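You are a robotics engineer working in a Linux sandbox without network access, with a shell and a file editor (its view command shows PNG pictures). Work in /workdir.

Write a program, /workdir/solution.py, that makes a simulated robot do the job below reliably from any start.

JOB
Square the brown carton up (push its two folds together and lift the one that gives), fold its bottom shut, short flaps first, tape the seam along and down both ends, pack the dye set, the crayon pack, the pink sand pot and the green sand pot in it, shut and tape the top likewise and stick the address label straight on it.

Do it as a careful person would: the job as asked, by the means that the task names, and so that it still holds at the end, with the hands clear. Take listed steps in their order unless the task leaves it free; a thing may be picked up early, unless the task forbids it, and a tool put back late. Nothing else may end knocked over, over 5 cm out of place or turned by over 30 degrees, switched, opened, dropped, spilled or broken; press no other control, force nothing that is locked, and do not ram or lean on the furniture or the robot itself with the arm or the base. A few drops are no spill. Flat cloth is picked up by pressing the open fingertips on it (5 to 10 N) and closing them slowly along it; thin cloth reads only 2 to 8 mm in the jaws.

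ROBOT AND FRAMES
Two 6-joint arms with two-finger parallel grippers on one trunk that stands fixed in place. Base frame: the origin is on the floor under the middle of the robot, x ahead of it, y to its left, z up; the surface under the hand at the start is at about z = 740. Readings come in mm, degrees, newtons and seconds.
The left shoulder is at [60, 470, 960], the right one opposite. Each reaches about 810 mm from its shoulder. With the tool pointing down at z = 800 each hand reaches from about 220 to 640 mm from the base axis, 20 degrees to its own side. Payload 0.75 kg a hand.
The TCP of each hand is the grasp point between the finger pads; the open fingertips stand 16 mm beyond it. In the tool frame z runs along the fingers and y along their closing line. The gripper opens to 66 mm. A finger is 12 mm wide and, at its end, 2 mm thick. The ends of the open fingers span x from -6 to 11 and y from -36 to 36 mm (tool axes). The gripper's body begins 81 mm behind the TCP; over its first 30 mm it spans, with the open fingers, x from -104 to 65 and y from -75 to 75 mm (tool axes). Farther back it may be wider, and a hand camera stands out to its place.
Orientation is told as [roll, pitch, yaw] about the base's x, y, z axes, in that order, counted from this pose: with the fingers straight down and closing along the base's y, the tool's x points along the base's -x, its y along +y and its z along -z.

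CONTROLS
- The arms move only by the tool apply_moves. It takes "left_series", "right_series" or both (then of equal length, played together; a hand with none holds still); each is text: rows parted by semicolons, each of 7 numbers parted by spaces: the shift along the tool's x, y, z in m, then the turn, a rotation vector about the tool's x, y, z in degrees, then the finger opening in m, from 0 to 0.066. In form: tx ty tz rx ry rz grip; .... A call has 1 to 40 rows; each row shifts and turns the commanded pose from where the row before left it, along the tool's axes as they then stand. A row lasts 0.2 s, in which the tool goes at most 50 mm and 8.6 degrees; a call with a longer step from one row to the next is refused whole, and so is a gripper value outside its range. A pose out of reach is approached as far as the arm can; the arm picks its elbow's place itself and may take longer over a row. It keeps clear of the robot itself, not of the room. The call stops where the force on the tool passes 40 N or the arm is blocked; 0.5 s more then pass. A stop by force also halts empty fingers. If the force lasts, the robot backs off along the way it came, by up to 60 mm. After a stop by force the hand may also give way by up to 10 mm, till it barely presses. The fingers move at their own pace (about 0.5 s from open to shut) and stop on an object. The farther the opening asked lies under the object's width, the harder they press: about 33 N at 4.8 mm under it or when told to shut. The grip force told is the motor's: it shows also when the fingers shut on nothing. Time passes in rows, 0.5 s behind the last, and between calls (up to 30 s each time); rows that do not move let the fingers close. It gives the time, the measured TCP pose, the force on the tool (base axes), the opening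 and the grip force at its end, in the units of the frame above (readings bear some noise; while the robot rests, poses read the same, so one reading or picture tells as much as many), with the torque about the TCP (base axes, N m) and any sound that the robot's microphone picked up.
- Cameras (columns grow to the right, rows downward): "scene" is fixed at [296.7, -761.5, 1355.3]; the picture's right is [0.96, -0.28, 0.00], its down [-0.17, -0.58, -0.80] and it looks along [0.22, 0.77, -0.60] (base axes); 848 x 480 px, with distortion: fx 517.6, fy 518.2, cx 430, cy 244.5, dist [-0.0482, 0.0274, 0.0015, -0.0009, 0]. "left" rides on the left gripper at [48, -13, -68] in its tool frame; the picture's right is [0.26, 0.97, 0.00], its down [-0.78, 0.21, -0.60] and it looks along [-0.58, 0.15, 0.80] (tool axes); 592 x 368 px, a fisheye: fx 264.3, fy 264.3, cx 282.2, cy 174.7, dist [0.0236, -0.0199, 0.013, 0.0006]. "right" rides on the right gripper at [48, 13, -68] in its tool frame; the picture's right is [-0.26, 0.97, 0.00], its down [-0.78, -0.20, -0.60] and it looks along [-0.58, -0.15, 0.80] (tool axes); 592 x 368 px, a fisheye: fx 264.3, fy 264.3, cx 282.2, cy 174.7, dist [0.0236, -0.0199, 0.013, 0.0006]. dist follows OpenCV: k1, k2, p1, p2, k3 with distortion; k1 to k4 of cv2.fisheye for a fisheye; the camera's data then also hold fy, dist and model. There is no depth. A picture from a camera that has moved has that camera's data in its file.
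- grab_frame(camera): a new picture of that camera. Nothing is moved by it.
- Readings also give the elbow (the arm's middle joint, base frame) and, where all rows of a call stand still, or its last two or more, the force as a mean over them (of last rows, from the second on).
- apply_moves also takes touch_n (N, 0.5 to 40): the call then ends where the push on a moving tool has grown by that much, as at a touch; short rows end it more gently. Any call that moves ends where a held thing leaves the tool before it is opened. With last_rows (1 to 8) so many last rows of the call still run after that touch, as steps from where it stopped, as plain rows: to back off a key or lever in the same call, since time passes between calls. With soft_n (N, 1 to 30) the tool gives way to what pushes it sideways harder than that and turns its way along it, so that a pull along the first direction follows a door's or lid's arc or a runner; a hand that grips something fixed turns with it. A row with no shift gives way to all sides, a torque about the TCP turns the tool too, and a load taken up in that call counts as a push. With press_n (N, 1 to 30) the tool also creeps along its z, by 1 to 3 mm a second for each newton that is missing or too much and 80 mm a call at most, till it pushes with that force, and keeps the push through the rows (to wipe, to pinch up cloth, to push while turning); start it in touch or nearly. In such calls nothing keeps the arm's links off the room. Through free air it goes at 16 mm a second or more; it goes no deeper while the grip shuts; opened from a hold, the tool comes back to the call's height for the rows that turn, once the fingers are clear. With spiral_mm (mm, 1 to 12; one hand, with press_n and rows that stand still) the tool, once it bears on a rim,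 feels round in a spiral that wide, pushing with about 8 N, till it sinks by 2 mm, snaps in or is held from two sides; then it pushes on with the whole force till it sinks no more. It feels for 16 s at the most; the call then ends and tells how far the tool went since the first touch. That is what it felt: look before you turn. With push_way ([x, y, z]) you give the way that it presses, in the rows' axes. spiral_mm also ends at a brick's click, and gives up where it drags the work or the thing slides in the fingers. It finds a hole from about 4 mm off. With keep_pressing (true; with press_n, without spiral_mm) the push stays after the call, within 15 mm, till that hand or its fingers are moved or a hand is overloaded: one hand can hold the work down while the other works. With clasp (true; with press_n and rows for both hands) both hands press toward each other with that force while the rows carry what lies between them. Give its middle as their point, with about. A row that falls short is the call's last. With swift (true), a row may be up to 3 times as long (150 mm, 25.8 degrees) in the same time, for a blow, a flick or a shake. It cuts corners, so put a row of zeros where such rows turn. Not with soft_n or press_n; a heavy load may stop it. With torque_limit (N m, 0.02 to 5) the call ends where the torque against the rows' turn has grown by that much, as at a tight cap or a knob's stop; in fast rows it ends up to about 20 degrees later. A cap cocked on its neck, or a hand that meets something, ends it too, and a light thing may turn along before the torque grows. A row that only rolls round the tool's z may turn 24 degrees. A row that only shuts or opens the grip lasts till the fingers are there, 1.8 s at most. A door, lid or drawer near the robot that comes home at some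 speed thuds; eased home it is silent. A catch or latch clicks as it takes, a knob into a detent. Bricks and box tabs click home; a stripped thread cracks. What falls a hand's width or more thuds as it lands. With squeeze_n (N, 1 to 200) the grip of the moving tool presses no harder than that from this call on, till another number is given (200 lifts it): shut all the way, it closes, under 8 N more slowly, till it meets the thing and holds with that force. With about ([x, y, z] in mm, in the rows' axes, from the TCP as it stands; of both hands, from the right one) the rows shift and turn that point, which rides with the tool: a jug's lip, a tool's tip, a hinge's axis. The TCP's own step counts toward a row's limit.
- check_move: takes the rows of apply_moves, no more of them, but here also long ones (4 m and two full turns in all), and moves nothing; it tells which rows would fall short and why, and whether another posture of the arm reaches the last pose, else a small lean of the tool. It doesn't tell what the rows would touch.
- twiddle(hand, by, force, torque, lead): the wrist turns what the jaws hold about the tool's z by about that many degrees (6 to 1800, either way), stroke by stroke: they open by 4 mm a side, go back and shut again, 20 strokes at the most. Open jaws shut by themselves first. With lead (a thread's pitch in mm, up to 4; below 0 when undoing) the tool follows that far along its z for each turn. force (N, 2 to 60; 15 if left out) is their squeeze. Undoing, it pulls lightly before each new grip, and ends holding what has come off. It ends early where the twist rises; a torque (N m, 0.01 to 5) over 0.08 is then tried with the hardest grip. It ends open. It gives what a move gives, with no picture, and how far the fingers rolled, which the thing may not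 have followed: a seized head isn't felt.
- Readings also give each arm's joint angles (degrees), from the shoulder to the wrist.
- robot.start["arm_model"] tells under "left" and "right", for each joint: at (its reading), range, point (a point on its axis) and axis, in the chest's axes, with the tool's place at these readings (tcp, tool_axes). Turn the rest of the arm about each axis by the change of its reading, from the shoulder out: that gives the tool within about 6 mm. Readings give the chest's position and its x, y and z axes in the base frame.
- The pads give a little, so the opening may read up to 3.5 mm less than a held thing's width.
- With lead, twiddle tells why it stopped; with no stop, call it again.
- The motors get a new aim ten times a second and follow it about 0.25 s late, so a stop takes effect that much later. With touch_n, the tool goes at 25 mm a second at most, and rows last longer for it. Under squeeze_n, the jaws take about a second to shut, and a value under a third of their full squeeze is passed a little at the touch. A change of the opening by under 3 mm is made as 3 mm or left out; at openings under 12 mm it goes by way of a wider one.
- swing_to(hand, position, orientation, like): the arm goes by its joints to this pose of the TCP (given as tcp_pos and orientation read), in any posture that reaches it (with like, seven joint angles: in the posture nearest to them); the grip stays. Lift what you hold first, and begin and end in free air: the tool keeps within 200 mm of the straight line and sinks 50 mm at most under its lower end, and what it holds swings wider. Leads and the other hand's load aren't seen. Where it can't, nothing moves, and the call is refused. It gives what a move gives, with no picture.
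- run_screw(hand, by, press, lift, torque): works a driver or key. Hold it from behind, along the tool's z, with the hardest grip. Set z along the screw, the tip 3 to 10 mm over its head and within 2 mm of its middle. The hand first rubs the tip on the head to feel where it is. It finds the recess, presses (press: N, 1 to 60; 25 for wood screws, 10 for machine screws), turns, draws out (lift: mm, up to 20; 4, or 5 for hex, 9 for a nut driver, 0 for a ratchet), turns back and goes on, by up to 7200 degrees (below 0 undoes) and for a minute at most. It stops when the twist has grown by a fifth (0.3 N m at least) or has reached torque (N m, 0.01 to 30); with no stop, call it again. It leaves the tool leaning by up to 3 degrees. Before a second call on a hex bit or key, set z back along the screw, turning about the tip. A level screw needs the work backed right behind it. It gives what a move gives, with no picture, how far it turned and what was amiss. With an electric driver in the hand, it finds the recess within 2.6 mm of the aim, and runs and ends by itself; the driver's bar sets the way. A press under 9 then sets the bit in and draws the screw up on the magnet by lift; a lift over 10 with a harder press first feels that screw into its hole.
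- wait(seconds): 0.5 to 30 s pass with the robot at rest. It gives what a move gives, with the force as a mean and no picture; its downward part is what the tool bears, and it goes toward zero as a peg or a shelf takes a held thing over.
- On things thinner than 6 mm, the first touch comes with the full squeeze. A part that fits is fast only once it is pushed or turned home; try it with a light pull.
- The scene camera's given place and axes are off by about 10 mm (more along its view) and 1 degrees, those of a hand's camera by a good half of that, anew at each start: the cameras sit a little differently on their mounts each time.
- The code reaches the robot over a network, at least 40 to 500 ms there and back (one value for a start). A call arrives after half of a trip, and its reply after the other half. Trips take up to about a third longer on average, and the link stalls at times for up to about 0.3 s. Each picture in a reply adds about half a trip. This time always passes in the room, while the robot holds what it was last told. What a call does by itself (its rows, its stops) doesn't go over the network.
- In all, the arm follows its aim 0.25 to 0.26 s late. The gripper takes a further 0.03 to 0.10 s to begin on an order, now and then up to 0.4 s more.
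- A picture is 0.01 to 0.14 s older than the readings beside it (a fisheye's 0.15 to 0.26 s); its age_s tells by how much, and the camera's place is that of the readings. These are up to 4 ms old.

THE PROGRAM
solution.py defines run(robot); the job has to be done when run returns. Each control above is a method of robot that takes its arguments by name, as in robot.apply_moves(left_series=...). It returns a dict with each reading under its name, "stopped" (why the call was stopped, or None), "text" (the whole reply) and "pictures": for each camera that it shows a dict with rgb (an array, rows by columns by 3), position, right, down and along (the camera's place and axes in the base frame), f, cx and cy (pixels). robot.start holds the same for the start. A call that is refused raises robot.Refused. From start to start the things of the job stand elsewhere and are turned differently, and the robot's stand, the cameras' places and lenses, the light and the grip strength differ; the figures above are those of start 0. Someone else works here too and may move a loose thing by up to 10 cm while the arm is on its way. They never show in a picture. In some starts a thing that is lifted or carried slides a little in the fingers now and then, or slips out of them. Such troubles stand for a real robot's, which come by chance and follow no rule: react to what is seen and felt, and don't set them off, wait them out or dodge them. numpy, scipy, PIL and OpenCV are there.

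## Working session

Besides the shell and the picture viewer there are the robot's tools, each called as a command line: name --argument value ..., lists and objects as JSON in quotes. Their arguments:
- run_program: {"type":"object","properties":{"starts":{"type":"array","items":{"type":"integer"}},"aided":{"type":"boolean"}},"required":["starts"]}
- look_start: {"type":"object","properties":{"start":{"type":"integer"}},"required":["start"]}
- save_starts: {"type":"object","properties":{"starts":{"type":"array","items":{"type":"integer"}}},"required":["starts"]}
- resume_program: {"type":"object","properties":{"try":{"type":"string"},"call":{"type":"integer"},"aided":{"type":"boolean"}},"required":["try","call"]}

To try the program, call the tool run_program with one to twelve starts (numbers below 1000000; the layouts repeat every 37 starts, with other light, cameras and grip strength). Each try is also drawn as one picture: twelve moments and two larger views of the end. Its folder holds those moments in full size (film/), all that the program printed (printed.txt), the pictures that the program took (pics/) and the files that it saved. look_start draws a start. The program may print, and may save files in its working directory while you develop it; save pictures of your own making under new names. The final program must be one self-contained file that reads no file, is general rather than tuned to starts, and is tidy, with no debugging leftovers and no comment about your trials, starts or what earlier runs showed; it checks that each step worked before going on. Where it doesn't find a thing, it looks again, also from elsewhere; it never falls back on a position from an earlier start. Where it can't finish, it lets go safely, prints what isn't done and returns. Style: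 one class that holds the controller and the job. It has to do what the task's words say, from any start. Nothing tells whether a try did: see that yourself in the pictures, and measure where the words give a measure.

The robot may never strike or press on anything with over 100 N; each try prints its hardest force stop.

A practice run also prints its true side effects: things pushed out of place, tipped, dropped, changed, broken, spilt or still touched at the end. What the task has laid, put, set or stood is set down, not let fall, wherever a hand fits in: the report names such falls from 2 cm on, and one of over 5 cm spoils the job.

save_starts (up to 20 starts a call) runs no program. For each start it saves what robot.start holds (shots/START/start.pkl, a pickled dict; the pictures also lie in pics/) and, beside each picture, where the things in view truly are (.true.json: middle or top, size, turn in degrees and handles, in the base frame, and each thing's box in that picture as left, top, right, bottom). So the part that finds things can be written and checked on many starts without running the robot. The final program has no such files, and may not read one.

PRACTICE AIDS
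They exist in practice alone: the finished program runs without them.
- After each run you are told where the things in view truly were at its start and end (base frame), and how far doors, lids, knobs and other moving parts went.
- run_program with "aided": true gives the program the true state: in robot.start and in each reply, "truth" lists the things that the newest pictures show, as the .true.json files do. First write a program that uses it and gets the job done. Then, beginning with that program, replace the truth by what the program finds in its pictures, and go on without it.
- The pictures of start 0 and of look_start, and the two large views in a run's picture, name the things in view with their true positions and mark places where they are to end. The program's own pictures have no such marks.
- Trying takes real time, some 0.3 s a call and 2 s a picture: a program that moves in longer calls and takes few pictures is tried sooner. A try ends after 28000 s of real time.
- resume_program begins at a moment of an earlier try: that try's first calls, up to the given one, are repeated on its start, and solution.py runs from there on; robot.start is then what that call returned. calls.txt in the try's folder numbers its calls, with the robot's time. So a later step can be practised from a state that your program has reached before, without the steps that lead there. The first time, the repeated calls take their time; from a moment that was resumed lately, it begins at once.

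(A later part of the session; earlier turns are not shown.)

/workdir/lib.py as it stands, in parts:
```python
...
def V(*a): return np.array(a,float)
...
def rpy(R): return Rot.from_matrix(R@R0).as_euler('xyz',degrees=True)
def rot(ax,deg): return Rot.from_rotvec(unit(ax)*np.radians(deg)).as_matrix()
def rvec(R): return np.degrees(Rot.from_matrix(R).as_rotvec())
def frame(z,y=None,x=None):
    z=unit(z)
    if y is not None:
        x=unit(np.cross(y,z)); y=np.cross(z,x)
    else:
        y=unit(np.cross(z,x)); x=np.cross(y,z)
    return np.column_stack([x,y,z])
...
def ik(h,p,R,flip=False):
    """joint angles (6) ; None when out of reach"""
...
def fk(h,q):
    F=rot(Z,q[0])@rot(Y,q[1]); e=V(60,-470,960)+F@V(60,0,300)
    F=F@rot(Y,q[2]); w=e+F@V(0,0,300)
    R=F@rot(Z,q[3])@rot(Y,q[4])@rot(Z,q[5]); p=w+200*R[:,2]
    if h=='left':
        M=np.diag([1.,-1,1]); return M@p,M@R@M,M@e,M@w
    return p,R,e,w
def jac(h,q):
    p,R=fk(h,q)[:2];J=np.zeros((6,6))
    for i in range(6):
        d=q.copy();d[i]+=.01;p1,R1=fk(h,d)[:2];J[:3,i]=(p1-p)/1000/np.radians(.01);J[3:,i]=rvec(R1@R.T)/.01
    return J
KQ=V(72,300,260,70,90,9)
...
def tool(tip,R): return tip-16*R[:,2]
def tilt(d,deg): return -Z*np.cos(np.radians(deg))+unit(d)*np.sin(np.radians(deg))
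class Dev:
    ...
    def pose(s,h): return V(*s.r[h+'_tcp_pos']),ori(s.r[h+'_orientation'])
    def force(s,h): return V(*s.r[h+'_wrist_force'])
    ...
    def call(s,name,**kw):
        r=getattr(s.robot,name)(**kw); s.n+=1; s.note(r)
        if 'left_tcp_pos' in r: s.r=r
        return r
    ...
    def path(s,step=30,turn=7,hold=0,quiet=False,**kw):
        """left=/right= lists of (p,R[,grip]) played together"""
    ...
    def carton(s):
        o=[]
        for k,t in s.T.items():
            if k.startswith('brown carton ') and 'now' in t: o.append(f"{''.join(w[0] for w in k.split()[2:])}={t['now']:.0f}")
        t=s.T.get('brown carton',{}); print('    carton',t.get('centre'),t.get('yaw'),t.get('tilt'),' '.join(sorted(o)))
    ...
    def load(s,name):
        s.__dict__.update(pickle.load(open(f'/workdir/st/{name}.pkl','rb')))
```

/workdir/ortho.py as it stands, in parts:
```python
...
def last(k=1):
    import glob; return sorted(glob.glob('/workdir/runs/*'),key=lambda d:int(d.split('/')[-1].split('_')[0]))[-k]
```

```bash
cd /workdir; ls; cat lib.py; cat solution.py
```

```text
__pycache__
last.sh
lib.py
mont.py
ortho.py
pics
runs
shots
solution.py
st
start0
v
import numpy as np, time, os, pickle, cv2
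from scipy.spatial.transform import Rotation as Rot
np.set_printoptions(precision=1,suppress=True,linewidth=200)
R0=np.diag([-1.,1,-1])
def V(*a): return np.array(a,float)
X,Y,Z=np.eye(3)
def unit(v): return np.asarray(v,float)/np.linalg.norm(v)
def ori(o): return Rot.from_euler('xyz',o,degrees=True).as_matrix()@R0
def rpy(R): return Rot.from_matrix(R@R0).as_euler('xyz',degrees=True)
def rot(ax,deg): return Rot.from_rotvec(unit(ax)*np.radians(deg)).as_matrix()
def rvec(R): return np.degrees(Rot.from_matrix(R).as_rotvec())
def frame(z,y=None,x=None):
    z=unit(z)
    if y is not None:
        x=unit(np.cross(y,z)); y=np.cross(z,x)
    else:
        y=unit(np.cross(z,x)); x=np.cross(y,z)
    return np.column_stack([x,y,z])
LIM=np.array([[-175,175],[-104,70],[2,178],[-175,175],[-105,126],[-175,175]],float)
def ik(h,p,R,flip=False):
    """joint angles (6) ; None when out of reach"""
    if h=='left':
        M=np.diag([1.,-1,1]); p=M@p; R=M@R@M
    w=p-200*R[:,2]-V(60,-470,960)
    q1=np.degrees(np.arctan2(w[1],w[0])); r=np.hypot(w[0],w[1]); d=np.hypot(r,w[2])
    a,b=305.94,300
    if d>a+b-0.5: return None
    el=np.degrees(np.arccos((d*d-a*a-b*b)/(2*a*b)))
    up=np.degrees(np.arctan2(r,w[2]))-np.degrees(np.arccos((a*a+d*d-b*b)/(2*a*d)))
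    q2=up-11.31; q3=el+11.31
    F=rot(Z,q1)@rot(Y,q2+q3)
    e=Rot.from_matrix(F.T@R).as_euler('ZYZ',degrees=True)
    if flip: e=V((e[0]+360)%360-180,-e[1],(e[2]+360)%360-180)
    return V(q1,q2,q3,*e)
def fk(h,q):
    F=rot(Z,q[0])@rot(Y,q[1]); e=V(60,-470,960)+F@V(60,0,300)
    F=F@rot(Y,q[2]); w=e+F@V(0,0,300)
    R=F@rot(Z,q[3])@rot(Y,q[4])@rot(Z,q[5]); p=w+200*R[:,2]
    if h=='left':
        M=np.diag([1.,-1,1]); return M@p,M@R@M,M@e,M@w
    return p,R,e,w
def jac(h,q):
    p,R=fk(h,q)[:2];J=np.zeros((6,6))
    for i in range(6):
        d=q.copy();d[i]+=.01;p1,R1=fk(h,d)[:2];J[:3,i]=(p1-p)/1000/np.radians(.01);J[3:,i]=rvec(R1@R.T)/.01
    return J
KQ=V(72,300,260,70,90,9)
def loaded(h,p,R,F,at=None):
    q=ik(h,p,R);M=np.zeros(3) if at is None else np.cross((at-p)/1000,F)
    return fk(h,q+np.degrees(jac(h,q).T@np.r_[F,M]/KQ))[:2]
CAM={'right':(V(48,13,-68),V(-.26,.97,0),V(-.58,-.15,.8)),'left':(V(48,-13,-68),V(.26,.97,0),V(-.58,.15,.8))}
def cam_axes(c): return np.array([c['right'],c['down'],c['along']],float)
def project(c,P):
    q=(np.atleast_2d(P)-np.array(c['position']))@cam_axes(c).T
    K=np.array([[c['f'],0,c['cx']],[0,c['fy'],c['cy']],[0,0,1.]]);d=np.array(c['dist'],float)
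    if c['model']=='fisheye':
        r=np.hypot(q[:,0],q[:,1])+1e-9; t=np.arctan2(r,q[:,2]); td=t*(1+d[0]*t**2+d[1]*t**4+d[2]*t**6+d[3]*t**8)
        return np.column_stack([c['cx']+c['f']*td*q[:,0]/r,c['cy']+c['fy']*td*q[:,1]/r])
    return cv2.projectPoints(q,np.zeros(3),np.zeros(3),K,d)[0][:,0]
def rays(c,uv):
    uv=np.atleast_2d(np.array(uv,float));d=np.array(c['dist'],float)
    if c['model']=='fisheye':
        x=(uv[:,0]-c['cx'])/c['f'];y=(uv[:,1]-c['cy'])/c['fy'];td=np.hypot(x,y)+1e-9;t=td.copy()
        for _ in range(8): t=td/(1+d[0]*t**2+d[1]*t**4+d[2]*t**6+d[3]*t**8)
        q=np.column_stack([np.sin(t)*x/td,np.sin(t)*y/td,np.cos(t)])
    else:
        K=np.array([[c['f'],0,c['cx']],[0,c['fy'],c['cy']],[0,0,1.]])
        n=cv2.undistortPoints(uv[:,None],K,d)[:,0];q=np.column_stack([n,np.ones(len(n))]);q/=np.linalg.norm(q,axis=1)[:,None]
    return q@cam_axes(c)
def on_plane(c,uv,z):
    r=rays(c,uv);p=np.array(c['position']);return p+r*((z-p[2])/r[:,2])[:,None]
H=('left','right')
def tool(tip,R): return tip-16*R[:,2]
def tilt(d,deg): return -Z*np.cos(np.radians(deg))+unit(d)*np.sin(np.radians(deg))
class Dev:
    def __init__(s,robot):
        import sys; sys.stdout=open('log.txt','w',buffering=1)
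        s.robot=robot; s.r=robot.start; s.n=0; s.log=[]
        s.cmd={h:s.pose(h) for h in H}; s.grip={h:66. for h in H}; s.T={}; s.note(s.r)
    def note(s,r):
        for t in r.get('truth',[]) : s.T[t['name']]=t
    def pose(s,h): return V(*s.r[h+'_tcp_pos']),ori(s.r[h+'_orientation'])
    def force(s,h): return V(*s.r[h+'_wrist_force'])
    def q(s,h): return np.delete(V(*s.r[h+'_joint angles']),2)
    def call(s,name,**kw):
        r=getattr(s.robot,name)(**kw); s.n+=1; s.note(r)
        if 'left_tcp_pos' in r: s.r=r
        return r
    def show(s,hs=H,tag=''):
        for h in hs:
            print(f"[{s.n}] {tag} {h[0]} p={s.pose(h)[0]} e={s.pose(h)[0]-s.cmd[h][0]} eo={rvec(s.pose(h)[1]@s.cmd[h][1].T)} F={s.force(h)} g={s.r[h+'_grip_width']}/{s.r[h+'_grasp_force']}", (s.r['stopped'] or '')[:60], s.r.get('sound',''))
    def path(s,step=30,turn=7,hold=0,quiet=False,**kw):
        """left=/right= lists of (p,R[,grip]) played together"""
        hs=[h for h in H if h in kw]; W={h:kw.pop(h) for h in hs}
        pts={h:[] for h in hs}; cur={h:(*s.cmd[h],s.grip[h]) for h in hs}
        for i in range(len(W[hs[0]])):
            nx={h:tuple(W[h][i][k] if k<len(W[h][i]) and W[h][i][k] is not None else cur[h][k] for k in range(3)) for h in hs}
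            n=max(1,int(np.ceil(max(max(np.linalg.norm(nx[h][0]-cur[h][0])/step,np.linalg.norm(rvec(cur[h][1].T@nx[h][1]))/turn) for h in hs)-1e-6)))
            for h in hs:
                rv=np.radians(rvec(cur[h][1].T@nx[h][1]))
                for k in range(1,n+1): pts[h].append((cur[h][0]+(nx[h][0]-cur[h][0])*k/n,cur[h][1]@Rot.from_rotvec(rv*k/n).as_matrix(),nx[h][2]))
            cur=nx
        for h in hs: pts[h]+=[pts[h][-1]]*hold
        for h in hs:
            for p1,R1,g in pts[h]:
                q=ik(h,p1,R1)
                if q is None or q[1]>70 or q[2]>178 or q[4]>126: raise RuntimeError(f'unreachable {h} {p1} {rpy(R1)} {q}')
        for a in range(0,len(pts[hs[0]]),40):
            ser={}
            for h in hs:
                rows=[];p,R=s.cmd[h]
                for p1,R1,g in pts[h][a:a+40]:
                    rows.append(' '.join('%.6f'%v for v in [*(R.T@(p1-p)/1000),*rvec(R.T@R1),g/1000])); p,R=p1,R1
                ser[h+'_series']=';'.join(rows); s.cmd[h]=(p,R); s.grip[h]=g
            r=s.call('apply_moves',**ser,**kw)
            if not quiet: s.show(hs)
            for h in hs: s.log.append((h,s.cmd[h],s.q(h),s.force(h),V(*s.r[h+'_ft_torque']),bool(r['stopped']) or bool(kw)))
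            pickle.dump(s.log,open('data.pk','wb'))
            extra=[k for k in r if not any(k.startswith(x) for x in('left_','right_','chest','left joints','right joints')) and k not in('stopped','text','time_s','truth','pictures','stops so far') and not k.startswith('stopped in')]
            if extra: print('    ',str({k:r[k] for k in extra})[:250])
            if any('out of reach' in k for k in extra): r['stopped']=r['stopped'] or 'short'
            if r['stopped'] or 'press_n' in kw or 'soft_n' in kw:
                for h in hs: s.cmd[h]=s.pose(h)
                if r['stopped']: return r
        return r
    def go(s,h,p=None,R=None,g=None,**kw): return s.path(**{h:[(p,R,g)]},**kw)
    def by(s,h,d,**kw): return s.go(h,s.cmd[h][0]+V(*d),**kw)
    def settle(s,h,p,n=2,tol=1.5):
        for i in range(n):
            e=p-s.pose(h)[0]
            if np.linalg.norm(e)<tol: break
            s.by(h,e)
    def touch(s,h,d,n=5,step=4,**kw):
        r=s.by(h,d,step=step,touch_n=n,**kw); return s.pose(h)[0] if r['stopped'] else None
    def pic(s,cam,tag=None):
        r=s.call('grab_frame',camera=cam); c=r['pictures'][cam]
        name=f'{s.n:03d}_{cam}'+('_'+tag if tag else '')
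        pickle.dump((c,r.get('truth'),{k:v for k,v in s.r.items() if k not in('pictures','truth')}),open(name+'.pkl','wb'))
        return c
    def carton(s):
        o=[]
        for k,t in s.T.items():
            if k.startswith('brown carton ') and 'now' in t: o.append(f"{''.join(w[0] for w in k.split()[2:])}={t['now']:.0f}")
        t=s.T.get('brown carton',{}); print('    carton',t.get('centre'),t.get('yaw'),t.get('tilt'),' '.join(sorted(o)))
    def save(s,name):
        pickle.dump({k:v for k,v in s.__dict__.items() if k not in('robot',)},open(f'/workdir/st/{name}.pkl','wb')); print('SAVED',name,'call',s.n,os.getcwd())
    def load(s,name):
        s.__dict__.update(pickle.load(open(f'/workdir/st/{name}.pkl','rb')))
import sys; sys.path.insert(0,'/workdir')
from lib import *
def run(robot):
    s=Dev(robot);g=np.random.default_rng(1);D=[]
    for k in range(10):
        W={}
        for h,sg in(('left',1),('right',-1)):
            while 1:
                p=V(g.uniform(300,500),sg*g.uniform(130,400),g.uniform(900,1050));R=ori([g.uniform(-50,50),g.uniform(-50,10),g.uniform(-60,60)])
                q=ik(h,p,R)
                if q is not None and q[1]<62 and 25<q[4]<110 and q[2]<150 and abs(q[3])<90 and abs(q[5])<140: break
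            W[h]=(p,R)
        for j in range(4):
            q0={h:s.q(h) for h in H}
            if j: W={h:fk(h,ik(h,*s.cmd[h])+g.choice([-1,1],6)*V(2.5,2,2.5,4,4,6)*g.uniform(.7,1.2,6))[:2] for h in H}
            try: s.path(**{h:[W[h]] for h in H},quiet=True,step=30 if j==0 else 10)
            except RuntimeError: break
            for h in H: D.append((h,j,ik(h,*s.cmd[h]),q0[h],s.q(h),s.force(h),V(*s.r[h+'_ft_torque'])))
        s.call('wait',seconds=3)
        for h in H: D.append((h,9,ik(h,*s.cmd[h]),q0[h],s.q(h),s.force(h),V(*s.r[h+'_ft_torque'])))
    pickle.dump(D,open('D.pk','wb'))
```

View /workdir/start0/pics/000_scene.png

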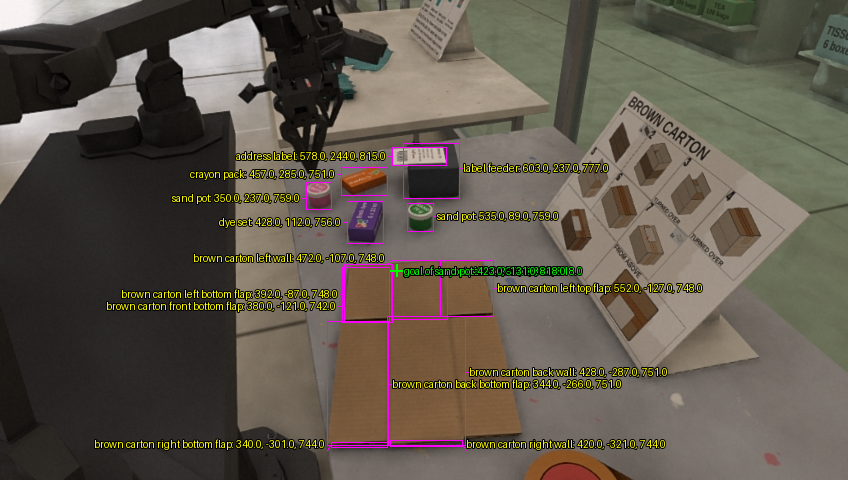

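```bash
cd /workdir; ls runs st v; ls shots/9 shots/9/pics; python3 -c "
import json
for t in json.load(open('shots/9/pics/000_scene.true.json')) if isinstance(json.load(open('shots/9/pics/000_scene.true.json')),list) else json.load(open('shots/9/pics/000_scene.true.json')).items(): print(t)
"; cat ortho.py; nproc; free -g
```

```text
runs:
003_start26
004_start26
005_start0
006_start9
007_start9
008_start9
009_start9
010_start9
011_start2
011_start9

st:
t1.pkl
t2.pkl

v:
a.png
b.png
c.png
shots/9:
pics
start.pkl

shots/9/pics:
000_left.json
000_left.png
000_left.true.json
000_right.json
000_right.png
000_right.true.json
000_scene.json
000_scene.png
000_scene.true.json
('time_s', 0.0)
('things', [{'name': 'brown carton', 'centre': [437.0, -64.0, 742.0], 'size': [220.0, 96.0, 4.0], 'yaw': -93.0, 'tilt': 0, 'foot_top_z': [740.0, 743.0]}, {'name': 'dye set', 'centre': [321.0, 134.0, 756.0], 'size': [100.0, 50.0, 32.0], 'yaw': 102.0, 'tilt': 0, 'foot_top_z': [740.0, 772.0], 'box': [289, 215, 341, 266]}, {'name': 'brown carton inside', 'top': [395.0, -62.0, 818.0], 'size': [208.0, 138.0], 'yaw': -93.0}, {'name': 'crayon pack', 'centre': [460.0, 193.0, 751.0], 'size': [92.0, 52.0, 22.0], 'yaw': 107.0, 'tilt': 0, 'foot_top_z': [740.0, 762.0], 'box': [348, 185, 397, 224]}, {'name': 'sand pot', 'centre': [335.0, 304.0, 759.0], 'size': [50.0, 50.0, 38.0], 'yaw': -78.0, 'tilt': 0, 'foot_top_z': [740.0, 778.0], 'box': [287, 174, 310, 202]}, {'name': 'sand pot', 'centre': [422.0, 339.0, 759.0], 'size': [50.0, 50.0, 38.0], 'yaw': -13.0, 'tilt': 0, 'foot_top_z': [740.0, 778.0], 'box': [319, 155, 343, 182]}, {'name': 'address label', 'centre': [611.0, 151.0, 815.0], 'size': [76.0, 114.0, 0.0], 'yaw': -103.0, 'tilt': 0, 'foot_top_z': [814.0, 816.0], 'box': [417, 156, 483, 185]}, {'name':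 'brown carton left bottom flap', 'centre': [356.0, -25.0, 748.0], 'handles': [[325.0, -47.0, 749.0]], 'moves': 'turns', 'axis': [-0.05, -1.0, 0.03], 'pivot': [394.0, -27.0, 748.0], 'now': 0.0, 'shut_open': [90.0, 0.0], 'box': [330, 260, 397, 331]}, {'name': 'brown carton front bottom flap', 'centre': [351.0, -60.0, 742.0], 'handles': [[323.0, -23.0, 742.0]], 'moves': 'turns', 'axis': [0.05, 1.0, 0.0], 'pivot': [389.0, -62.0, 742.0], 'now': 0.0, 'shut_open': [90.0, 0.0], 'box': [328, 274, 395, 369]}, {'name': 'brown carton left wall', 'centre': [439.0, -29.0, 748.0], 'moves': 'turns', 'axis': [-1.0, 0.05, 0.0], 'pivot': [435.0, -104.0, 749.0], 'now': 2.0, 'shut_open': [90.0, 0.0], 'box': [370, 247, 448, 317]}, {'name': 'brown carton back bottom flap', 'centre': [343.0, -209.0, 751.0], 'handles': [[311.0, -243.0, 751.0]], 'moves': 'turns', 'axis': [-0.05, -1.0, 0.0], 'pivot': [381.0, -211.0, 751.0], 'now': 0.0, 'shut_open': [90.0, 0.0], 'box': [351, 319, 451, 452]}, {'name': 'brown carton left top flap', 'centre': [521.0, -33.0, 748.0], 'handles': [[551.0, -35.0, 748.0]], 'moves': 'turns', 'axis': [0.05, 1.0, -0.03], 'pivot': [483.0, -31.0, 748.0], 'now': 0.0, 'shut_open': [90.0, 0.0], 'box': [416, 237, 488, 300]}, {'name': 'brown carton back wall', 'centre': [429.0, -214.0, 751.0], 'moves': 'turns', 'axis': [-1.0, 0.05, 0.0], 'pivot': [423.0, -324.0, 749.0], 'now': 178.0, 'shut_open': [90.0, 0.0], 'box': [396, 300, 515, 434]}, {'name': 'brown carton front top flap', 'centre': [523.0, -69.0, 742.0], 'handles': [[553.0, -70.0, 742.0]], 'moves': 'turns', 'axis': [-0.05, -1.0, 0.0], 'pivot': [485.0, -67.0, 742.0], 'now': 0.0, 'shut_open': [90.0, 0.0], 'box': [451, 238, 489, 301]}, {'name': 'brown carton right bottom flap', 'centre': [345.0, -245.0, 744.0], 'handles': [[316.0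, -219.0, 744.0]], 'moves': 'turns', 'axis': [0.05, 1.0, -0.03], 'pivot': [383.0, -247.0, 744.0], 'now': -0.0, 'shut_open': [90.0, 0.0], 'box': [401, 432, 451, 453]}, {'name': 'brown carton right wall', 'centre': [427.0, -249.0, 744.0], 'moves': 'turns', 'axis': [-1.0, 0.05, 0.0], 'pivot': [431.0, -174.0, 743.0], 'now': 2.0, 'shut_open': [90.0, 0.0], 'box': [454, 411, 512, 435]}])
from lib import *
def ortho(c,x0,x1,y0,y1,z,s=4,grid=20,org=None,yaw=0):
    xs=np.arange(x0,x1,1/s);ys=np.arange(y1,y0,-1/s);gx,gy=np.meshgrid(xs,ys)
    P=np.column_stack([gx.ravel(),gy.ravel(),np.full(gx.size,z)])
    if org is not None: P=P@rot(Z,yaw).T+V(org[0],org[1],0)
    uv=project(c,P).astype(np.float32)
    im=cv2.remap(c['rgb'],uv[:,0].reshape(gx.shape),uv[:,1].reshape(gx.shape),cv2.INTER_CUBIC)
    im=np.ascontiguousarray(im[...,::-1])
    if grid:
        ov=im.copy()
        for x in np.arange(np.ceil(x0/grid)*grid,x1,grid):
            u=int((x-x0)*s);cv2.line(ov,(u,0),(u,im.shape[0]),(255,255,0),1);cv2.putText(im,str(int(x)),(u+2,12),0,.4,(0,255,255))
        for y in np.arange(np.ceil(y0/grid)*grid,y1,grid):
            v=int((y1-y)*s);cv2.line(ov,(0,v),(im.shape[1],v),(255,255,0),1);cv2.putText(im,str(int(y)),(2,v-2),0,.4,(0,255,255))
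        im=cv2.addWeighted(im,.8,ov,.2,0)
    return im
def ld(f): return pickle.load(open(f,'rb'))
def plane(c,O,ex,ey,x0,x1,y0,y1,s=3,grid=20,gain=1.):
    xs=np.arange(x0,x1,1/s);ys=np.arange(y1,y0,-1/s);gx,gy=np.meshgrid(xs,ys)
    P=O+gx.reshape(-1,1)*ex+gy.reshape(-1,1)*ey
    uv=project(c,P).astype(np.float32)
    im=cv2.remap(c['rgb'],uv[:,0].reshape(gx.shape),uv[:,1].reshape(gx.shape),cv2.INTER_CUBIC)
    im=np.ascontiguousarray((255*(im[...,::-1]/255.)**(1/gain)).astype(np.uint8))
    if grid:
        ov=im.copy()
        for x in np.arange(np.ceil(x0/grid)*grid,x1,grid):
            u=int((x-x0)*s);cv2.line(ov,(u,0),(u,im.shape[0]),(255,255,0),1);cv2.putText(im,str(int(x)),(u+2,12),0,.35,(0,255,255))
        for y in np.arange(np.ceil(y0/grid)*grid,y1,grid):
            v=int((y1-y)*s);cv2.line(ov,(0,v),(im.shape[1],v),(255,255,0),1);cv2.putText(im,str(int(y)),(2,v-2),0,.35,(0,255,255))
        im=cv2.addWeighted(im,.8,ov,.2,0)
    return im
def last(k=1):
    import glob; return sorted(glob.glob('/workdir/runs/*'),key=lambda d:int(d.split('/')[-1].split('_')[0]))[-k]
2
               total        used        free      shared  buff/cache   available
Mem:               3           0           3           0           0           3
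Swap:              0           0           0
```

```bash
cd /workdir; cat runs/010_start9/log.txt | cut -c1-200 | head -60; ls runs/010_start9; cat runs/010_start9/calls.txt | cut -c1-200 | head -5
```

```text
[4]  l p=[430.8  47.4 768.4] e=[5.4 5.6 5.7] eo=[ 0.2 -0.5  0.3] F=[-6.3  8.4  6.9] g=65.9/0.1  
[4]  r p=[ 419.2 -337.2  763.4] e=[ 2.7 -9.9  0.1] eo=[-0.6  0.5 -1.9] F=[-1.6 -5.6  0.2] g=65.9/0.1  
    carton [444.0, -64.0, 742.0] -90.0 0 bbf=0 bw=178 fbf=0 ftf=0 lbf=0 ltf=0 lw=2 rbf=-0 rtf=-0 rw=2
[5]  l p=[430.3  47.5 768.7] e=[46.1 48.4 -7.9] eo=[ 2.2 -0.9  2.7] F=[ 1.  22.9  9. ] g=65.9/0.0  
[5]  r p=[ 420.7 -337.2  763.5] e=[ 17.5 -40.4  -4.8] eo=[-1.6 -0.8 -5.1] F=[ -0.4 -20.4  -0.8] g=65.9/0.1  
    carton [444.0, -64.0, 742.0] -89.0 0 bbf=0 bw=178 fbf=-0 ftf=0 lbf=0 ltf=0 lw=2 rbf=-0 rtf=-0 rw=2
[6]  l p=[430.3  47.4 768.9] e=[46.1 48.3 -7.7] eo=[ 2.2 -1.   2.5] F=[ 0.1 22.8  7.1] g=65.9/0.2  
[6]  r p=[ 420.  -336.7  771.9] e=[ 17.  -40.7  -8.9] eo=[-2.  -0.6 -4.9] F=[  4.3 -19.8  -5.4] g=65.9/0.1  
    carton [444.0, -64.0, 744.0] -89.0 1 bbf=0 bw=178 fbf=-0 ftf=0 lbf=0 ltf=0 lw=2 rbf=-0 rtf=-0 rw=2
[7]  l p=[430.5  46.8 769.3] e=[44.  45.5 -6.7] eo=[ 2.1 -1.1  2.1] F=[-2.  22.8  7.5] g=65.9/0.1  
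[7]  r p=[ 421.2 -336.3  784.5] e=[ 17.6 -40.4  -8.5] eo=[-1.6 -0.9 -4.7] F=[  3.7 -19.6  -3.8] g=65.9/0.1  
    carton [444.0, -64.0, 748.0] -89.0 3 bbf=0 bw=178 fbf=-0 ftf=0 lbf=0 ltf=0 lw=2 rbf=-0 rtf=-0 rw=2
[8]  l p=[403.9  17.8 774.1] e=[-0.4 -2.2  2.9] eo=[ 0.  -0.5 -0.3] F=[ 1.6 -1.9  1.2] g=65.9/0.1  
[8]  r p=[ 411.  -307.4  800.2] e=[ 0.7 -0.3 -6.2] eo=[-0.4  1.  -0.4] F=[ 3.8 -0.1 -5.7] g=65.9/0.0  
    carton [438.0, -48.0, 742.0] -88.0 0 bbf=0 bw=178 fbf=-0 ftf=-0 lbf=0 ltf=0 lw=2 rbf=0 rtf=-0 rw=2
[9]  l p=[410.3  25.3 771.8] e=[-0.4 -1.9  2.4] eo=[-0.1 -0.6 -0.3] F=[ 1.5 -2.7  0.8] g=65.9/0.1  
[9]  r p=[ 414.1 -305.6  819.4] e=[ 1.3 -0.5 -5.7] eo=[-0.5  0.9 -0.6] F=[ 3.7 -1.1 -3.7] g=65.9/0.0  
    carton [438.0, -48.0, 742.0] -88.0 0 bbf=0 bw=178 fbf=-0 ftf=0 lbf=0 ltf=0 lw=2 rbf=0 rtf=-0 rw=2
[13]  l p=[411.3  26.7 771.4] e=[-3.6 -5.3  3.2] eo=[-0.2 -0.3 -0.2] F=[-0.4 -1.7  2.1] g=65.9/0.0  
[13]  r p=[ 414.1 -298.4  836.4] e=[-0.6 -1.2 -8.4] eo=[-0.7  1.2 -0.5] F=[-0.8 -0.3 -4.6] g=65.9/0.0  
    carton [439.0, -47.0, 742.0] -88.0 0 bbf=0 bw=178 fbf=-0 ftf=0 lbf=0 ltf=0 lw=2 rbf=0 rtf=-0 rw=2
[14]  l p=[412.3  27.9 771.4] e=[-4.6 -6.5  3.8] eo=[-0.3 -0.3 -0.3] F=[-0.7 -0.5  2.3] g=65.9/0.0  
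[14]  r p=[ 415.3 -285.5  855.6] e=[-0.7 -3.  -8.8] eo=[-0.5  1.3 -0.5] F=[ 0.4  0.2 -4.5] g=65.9/0.0  
    carton [440.0, -47.0, 742.0] -88.0 0 bbf=0 bw=178 fbf=0 ftf=0 lbf=0 ltf=0 lw=2 rbf=0 rtf=-0 rw=2
[15]  l p=[413.9  29.3 771.3] e=[-5.1 -7.6  4.3] eo=[-0.5 -0.3 -0.3] F=[ 1.1 -4.   3.1] g=65.9/0.1  
[15]  r p=[ 415.9 -265.8  871.9] e=[-1.7 -1.2 -9. ] eo=[-0.6  1.8 -0.2] F=[ 0.6 -1.  -3.5] g=65.9/0.1  
    carton [440.0, -46.0, 742.0] -89.0 0 bbf=0 bw=178 fbf=-0 ftf=0 lbf=0 ltf=0 lw=2 rbf=0 rtf=-0 rw=2
[19]  l p=[414.   29.5 771.3] e=[-5.  -7.4  4.3] eo=[-0.5 -0.3 -0.3] F=[ 1.2 -3.6  2.5] g=65.9/0.1  
[19]  r p=[ 417.5 -244.8  884.4] e=[-0.9 -2.5 -9.2] eo=[-0.5  1.7 -0.3] F=[ 0.2  0.1 -3.2] g=65.9/0.1  
    carton [440.0, -46.0, 742.0] -89.0 0 bbf=0 bw=178 fbf=-0 ftf=0 lbf=0 ltf=0 lw=2 rbf=0 rtf=-0 rw=2
[20]  l p=[415.5  30.5 771.2] e=[-5.5 -8.8  4.7] eo=[-0.6 -0.3 -0.4] F=[ 0.1 -3.7  3.1] g=65.9/0.0  
[20]  r p=[ 420.  -222.2  892.7] e=[-0.4 -2.5 -9.7] eo=[-0.8  1.4 -0.4] F=[ 0.2 -0.6 -3.4] g=65.9/0.0  
    carton [441.0, -45.0, 742.0] -89.0 0 bbf=0 bw=178 fbf=-0 ftf=0 lbf=0 ltf=0 lw=2 rbf=0 rtf=-0 rw=2
[21]  l p=[415.7  30.8 771.2] e=[-5.3 -8.5  4.7] eo=[-0.6 -0.3 -0.4] F=[ 1.2 -4.2  3. ] g=65.9/0.0  
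[21]  r p=[ 422.1 -196.   903.8] e=[ 0.6 -1.7 -2.8] eo=[-0.5  0.6 -0.5] F=[-4.2 -0.8  0.6] g=65.9/0.0  
    carton [441.0, -45.0, 742.0] -89.0 0 bbf=0 bw=178 fbf=-0 ftf=0 lbf=0 ltf=0 lw=2 rbf=0 rtf=-0 rw=2
[25]  l p=[415.8  31.  771.2] e=[-5.2 -8.3  4.7] eo=[-0.6 -0.3 -0.4] F=[ 0.9 -2.8  2.6] g=65.9/0.0  
[25]  r p=[ 423.5 -175.4  905.3] e=[ 1.2 -1.7 -1.4] eo=[-0.4  0.6 -0.2] F=[-3.9 -2.3  1.4] g=65.9/0.0  
    carton [442.0, -45.0, 742.0] -89.0 0 bbf=0 bw=178 fbf=-0 ftf=0 lbf=0 ltf=0 lw=2 rbf=0 rtf=-0 rw=2
[26]  l p=[415.9  31.2 771.3] e=[-5.1 -8.1  4.8] eo=[-0.6 -0.3 -0.3] F=[ 1.  -3.4  2.7] g=65.9/0.0  
[26]  r p=[ 423.7 -158.5  903.1] e=[ 0.6 -2.8 -1.3] eo=[-0.5  0.5 -0.2] F=[-5.  -2.2  1.5] g=65.9/0.0  
    carton [442.0, -45.0, 742.0] -89.0 0 bbf=0 bw=178 fbf=-0 ftf=0 lbf=0 ltf=0 lw=2 rbf=0 rtf=-0 rw=2
SAVED t2 call 29 /workdir/runs/010_start9
[30]  r p=[ 424.6 -216.7  898.5] e=[ 4.7 -1.1 -5.9] eo=[-0.6  1.  -0.8] F=[ 5.2  2.9 -2.7] g=65.9/0.1  
    carton [442.0, -44.0, 742.0] -89.0 0 bbf=0 bw=178 fbf=-0 ftf=0 lbf=0 ltf=0 lw=2 rbf=0 rtf=-0 rw=2
    carton [442.0, -44.0, 742.0] -89.0 0 bbf=0 bw=178 fbf=-0 ftf=0 lbf=0 ltf=0 lw=2 rbf=0 rtf=-0 rw=2
    carton [442.0, -44.0, 742.0] -89.0 0 bbf=0 bw=178 fbf=-0 ftf=0 lbf=0 ltf=0 lw=2 rbf=0 rtf=-0 rw=2
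010_right.pkl
011_scene.pkl
012_left.pkl
016_right.pkl
017_scene.pkl
018_left.pkl
022_right.pkl
023_scene.pkl
024_left.pkl
027_right.pkl
028_scene.pkl
029_left.pkl
032_scene.pkl
calls.txt
data.pk
film
film.png
log.txt
pics
printed.txt
solution.py
1 4.1 s apply_moves
2 6.3 s apply_moves
3 8.6 s apply_moves
4 10.4 s apply_moves
5 12.8 s apply_moves
```

```bash
cd /workdir; cat > ctl.py <<'EOF'
from lib import *
LAG=V(.17,.58,.36,.2,.2,.25); BIAS=V(0,-.25,0,0,0,0)
def slerp(A,B,t): return A@Rot.from_rotvec(np.radians(rvec(A.T@B))*t).as_matrix()
class W:
    def __init__(s,p=None,R=None,g=None,F=None): s.p,s.R,s.g,s.F=p,R,g,F
class Ctl(Dev):
    def __init__(s,robot):
        Dev.__init__(s,robot)
        s.want={h:s.pose(h) for h in H}; s.F={h:np.zeros(3) for h in H}; s.way={h:np.zeros(6) for h in H}; s.trim={h:BIAS.copy() for h in H}
    def show(s,hs=H,tag=''):
        for h in hs:
            print(f"[{s.n}|{s.r['time_s']:.0f}] {tag} {h[0]} p={s.pose(h)[0]} e={s.pose(h)[0]-s.want[h][0]} eo={rvec(s.pose(h)[1]@s.want[h][1].T)} F={s.force(h)} g={s.r[h+'_grip_width']}/{s.r[h+'_grasp_force']}", (s.r['stopped'] or '')[:60], s.r.get('sound',''))
    def joints(s,h,p,R):
        q=ik(h,p,R)
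        if q is None or q[1]>70 or q[2]>178 or q[4]>126 or abs(q[5])>175 or abs(q[3])>175: raise RuntimeError(f'unreachable {h} {p} {rpy(R)} {q}')
        return q
    def move(s,step=30,turn=6,hold=0,quiet=False,fstep=6,comp=True,**kw):
        hs=[h for h in H if h in kw]; Ws={h:kw.pop(h) for h in hs}
        Ws={h:w if isinstance(w,list) else [w] for h,w in Ws.items()}
        n=max(len(w) for w in Ws.values()); Ws={h:w+[W()]*(n-len(w)) for h,w in Ws.items()}
        cur={h:(*s.want[h],s.grip[h],s.F[h]) for h in hs}; pts={h:[] for h in hs}
        for i in range(n):
            nx={h:tuple(c if v is None else v for v,c in zip((Ws[h][i].p,Ws[h][i].R,Ws[h][i].g,Ws[h][i].F),cur[h])) for h in hs}
            m=max(1,int(np.ceil(max(max(np.linalg.norm(nx[h][0]-cur[h][0])/step,np.linalg.norm(rvec(cur[h][1].T@nx[h][1]))/turn,np.linalg.norm(nx[h][3]-cur[h][3])/fstep) for h in hs)-1e-6)))
            for h in hs:
                a,b=cur[h],nx[h]
                for k in range(1,m+1): t=k/m; pts[h].append((a[0]+(b[0]-a[0])*t,slerp(a[1],b[1],t),b[2],a[3]+(b[3]-a[3])*t))
            cur=nx
        seq={}
        for h in hs:
            q0=s.joints(h,*s.want[h]); way=s.way[h]; seq[h]=[]
            for p,R,g,F in pts[h]+[pts[h][-1]]*hold:
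                q=s.joints(h,p,R); way=np.clip(way+(q-q0)/.12,-1,1) if comp else way; q0=q
                qc=q+s.trim[h]+way*LAG+(np.degrees(jac(h,q)[:3].T@F/KQ) if F.any() else 0)
                seq[h].append((*fk(h,qc)[:2],g,(p,R),F,way))
        rows={h:[] for h in hs}; last={h:s.cmd[h] for h in hs}
        for i in range(len(seq[hs[0]])):
            m=int(max(max(np.linalg.norm(seq[h][i][0]-last[h][0])/49,np.linalg.norm(rvec(last[h][1].T@seq[h][i][1]))/8.4) for h in hs))+1
            for h in hs:
                e=seq[h][i]
                for k in range(1,m+1): rows[h].append((last[h][0]+(e[0]-last[h][0])*k/m,slerp(last[h][1],e[1],k/m),*e[2:]))
                last[h]=e[:2]
        for a in range(0,len(rows[hs[0]]),40):
            ser={}
            for h in hs:
                txt=[];p,R=s.cmd[h]
                for p1,R1,g,want,F,way in rows[h][a:a+40]:
                    txt.append(' '.join('%.6f'%v for v in [*(R.T@(p1-p)/1000),*rvec(R.T@R1),g/1000])); p,R=p1,R1
                ser[h+'_series']=';'.join(txt); s.cmd[h]=(p,R); s.grip[h]=g; s.want[h]=want; s.F[h]=F; s.way[h]=way
            r=s.call('apply_moves',**ser,**kw)
            if not quiet or r['stopped']: s.show(hs)
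            extra=[k for k in r if not any(k.startswith(x) for x in('left_','right_','chest','left joints','right joints')) and k not in('stopped','text','time_s','truth','pictures','stops so far') and not k.startswith('stopped in')]
            if extra: print('    ',str({k:r[k] for k in extra})[:250])
            if any('out of reach' in k for k in extra): r['stopped']=r['stopped'] or 'short'
            if r['stopped'] or 'press_n' in kw or 'soft_n' in kw:
                for h in hs: s.reset(h)
                if r['stopped']: return r
        return r
    def reset(s,h):
        s.cmd[h]=s.want[h]=s.pose(h); s.F[h]=np.zeros(3); s.way[h]=np.zeros(6)
    def go(s,h,p=None,R=None,g=None,F=None,**kw): return s.move(**{h:W(p,R,g,F)},**kw)
    def by(s,h,d,g=None,F=None,**kw): return s.go(h,s.want[h][0]+V(*d),g=g,F=F,**kw)
    def settle(s,hs=H,n=2,tol=1.2,quiet=True):
        if isinstance(hs,str): hs=[hs]
        for i in range(n):
            todo=[h for h in hs if np.linalg.norm(s.pose(h)[0]-s.want[h][0])>tol]
            if not todo: break
            for h in todo:
                e=s.joints(h,*s.want[h])-ik(h,*s.pose(h)); big=np.abs(e)>.08
                s.trim[h]=s.trim[h]+np.where(big,e,0); s.way[h]=np.where(big,np.sign(e),s.way[h])
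            s.move(**{h:W() for h in todo},quiet=quiet,hold=1)
    def touch(s,h,d,n=5,step=4,**kw):
        r=s.by(h,d,step=step,touch_n=n,**kw); return s.pose(h)[0] if r['stopped'] else None
    def C(s):
        t=s.T['brown carton']; a=rot(Z,t['yaw'])@X; return V(*t['centre']),a
EOF
cat > solution.py <<'EOF'
import sys; sys.path.insert(0,'/workdir')
from ctl import *
def run(robot):
    s=Ctl(robot)
    for bl,br,Fc,Fd in [(25,45,22,15),(30,40,22,15),(20,50,22,15),(35,45,22,15)]:
        C,a=s.C(); C[2]=740
        L=C-110*a; Rr=C+260*a
        RL=frame(tilt(a,bl),x=-a); RR=frame(tilt(-a,br),x=a)
        print('== tilts',bl,br)
        s.move(left=W(tool(L-22*a+50*Z,RL),RL,66),right=W(tool(Rr+22*a+50*Z,RR),RR,66),quiet=True)
        s.move(left=W(tool(L-22*a+25*Z,RL)),right=W(tool(Rr+22*a+25*Z,RR)),step=10);s.settle(quiet=False)
        for h in H: s.touch(h,-35*Z)
        zl,zr=s.pose('left')[0][2],s.pose('right')[0][2]
        s.move(left=W(F=-2*Z),right=W(F=-2*Z),quiet=True)
        s.move(left=W(s.want['left'][0]+18*a),right=W(s.want['right'][0]-22*a),step=4)
        s.carton()
        s.move(left=W(F=-Fd*Z),quiet=True)
        s.move(left=W(F=-Fd*Z+(Fc-8)*a),right=W(F=-Fc*a),fstep=4);s.carton()
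        for k in range(3):
            r=s.by('right',8*Z-a,step=3);s.carton()
            if r['stopped']: break
        s.move(left=W(F=0*Z),right=W(F=0*Z),quiet=True)
        s.move(left=[W(s.want['left'][0]-20*a+3*Z),W(s.want['left'][0]-20*a+50*Z)],right=[W(s.want['right'][0]+25*a),W(s.want['right'][0]+25*a+40*Z)],quiet=True);s.carton()
EOF
```

```text
(no output)
```

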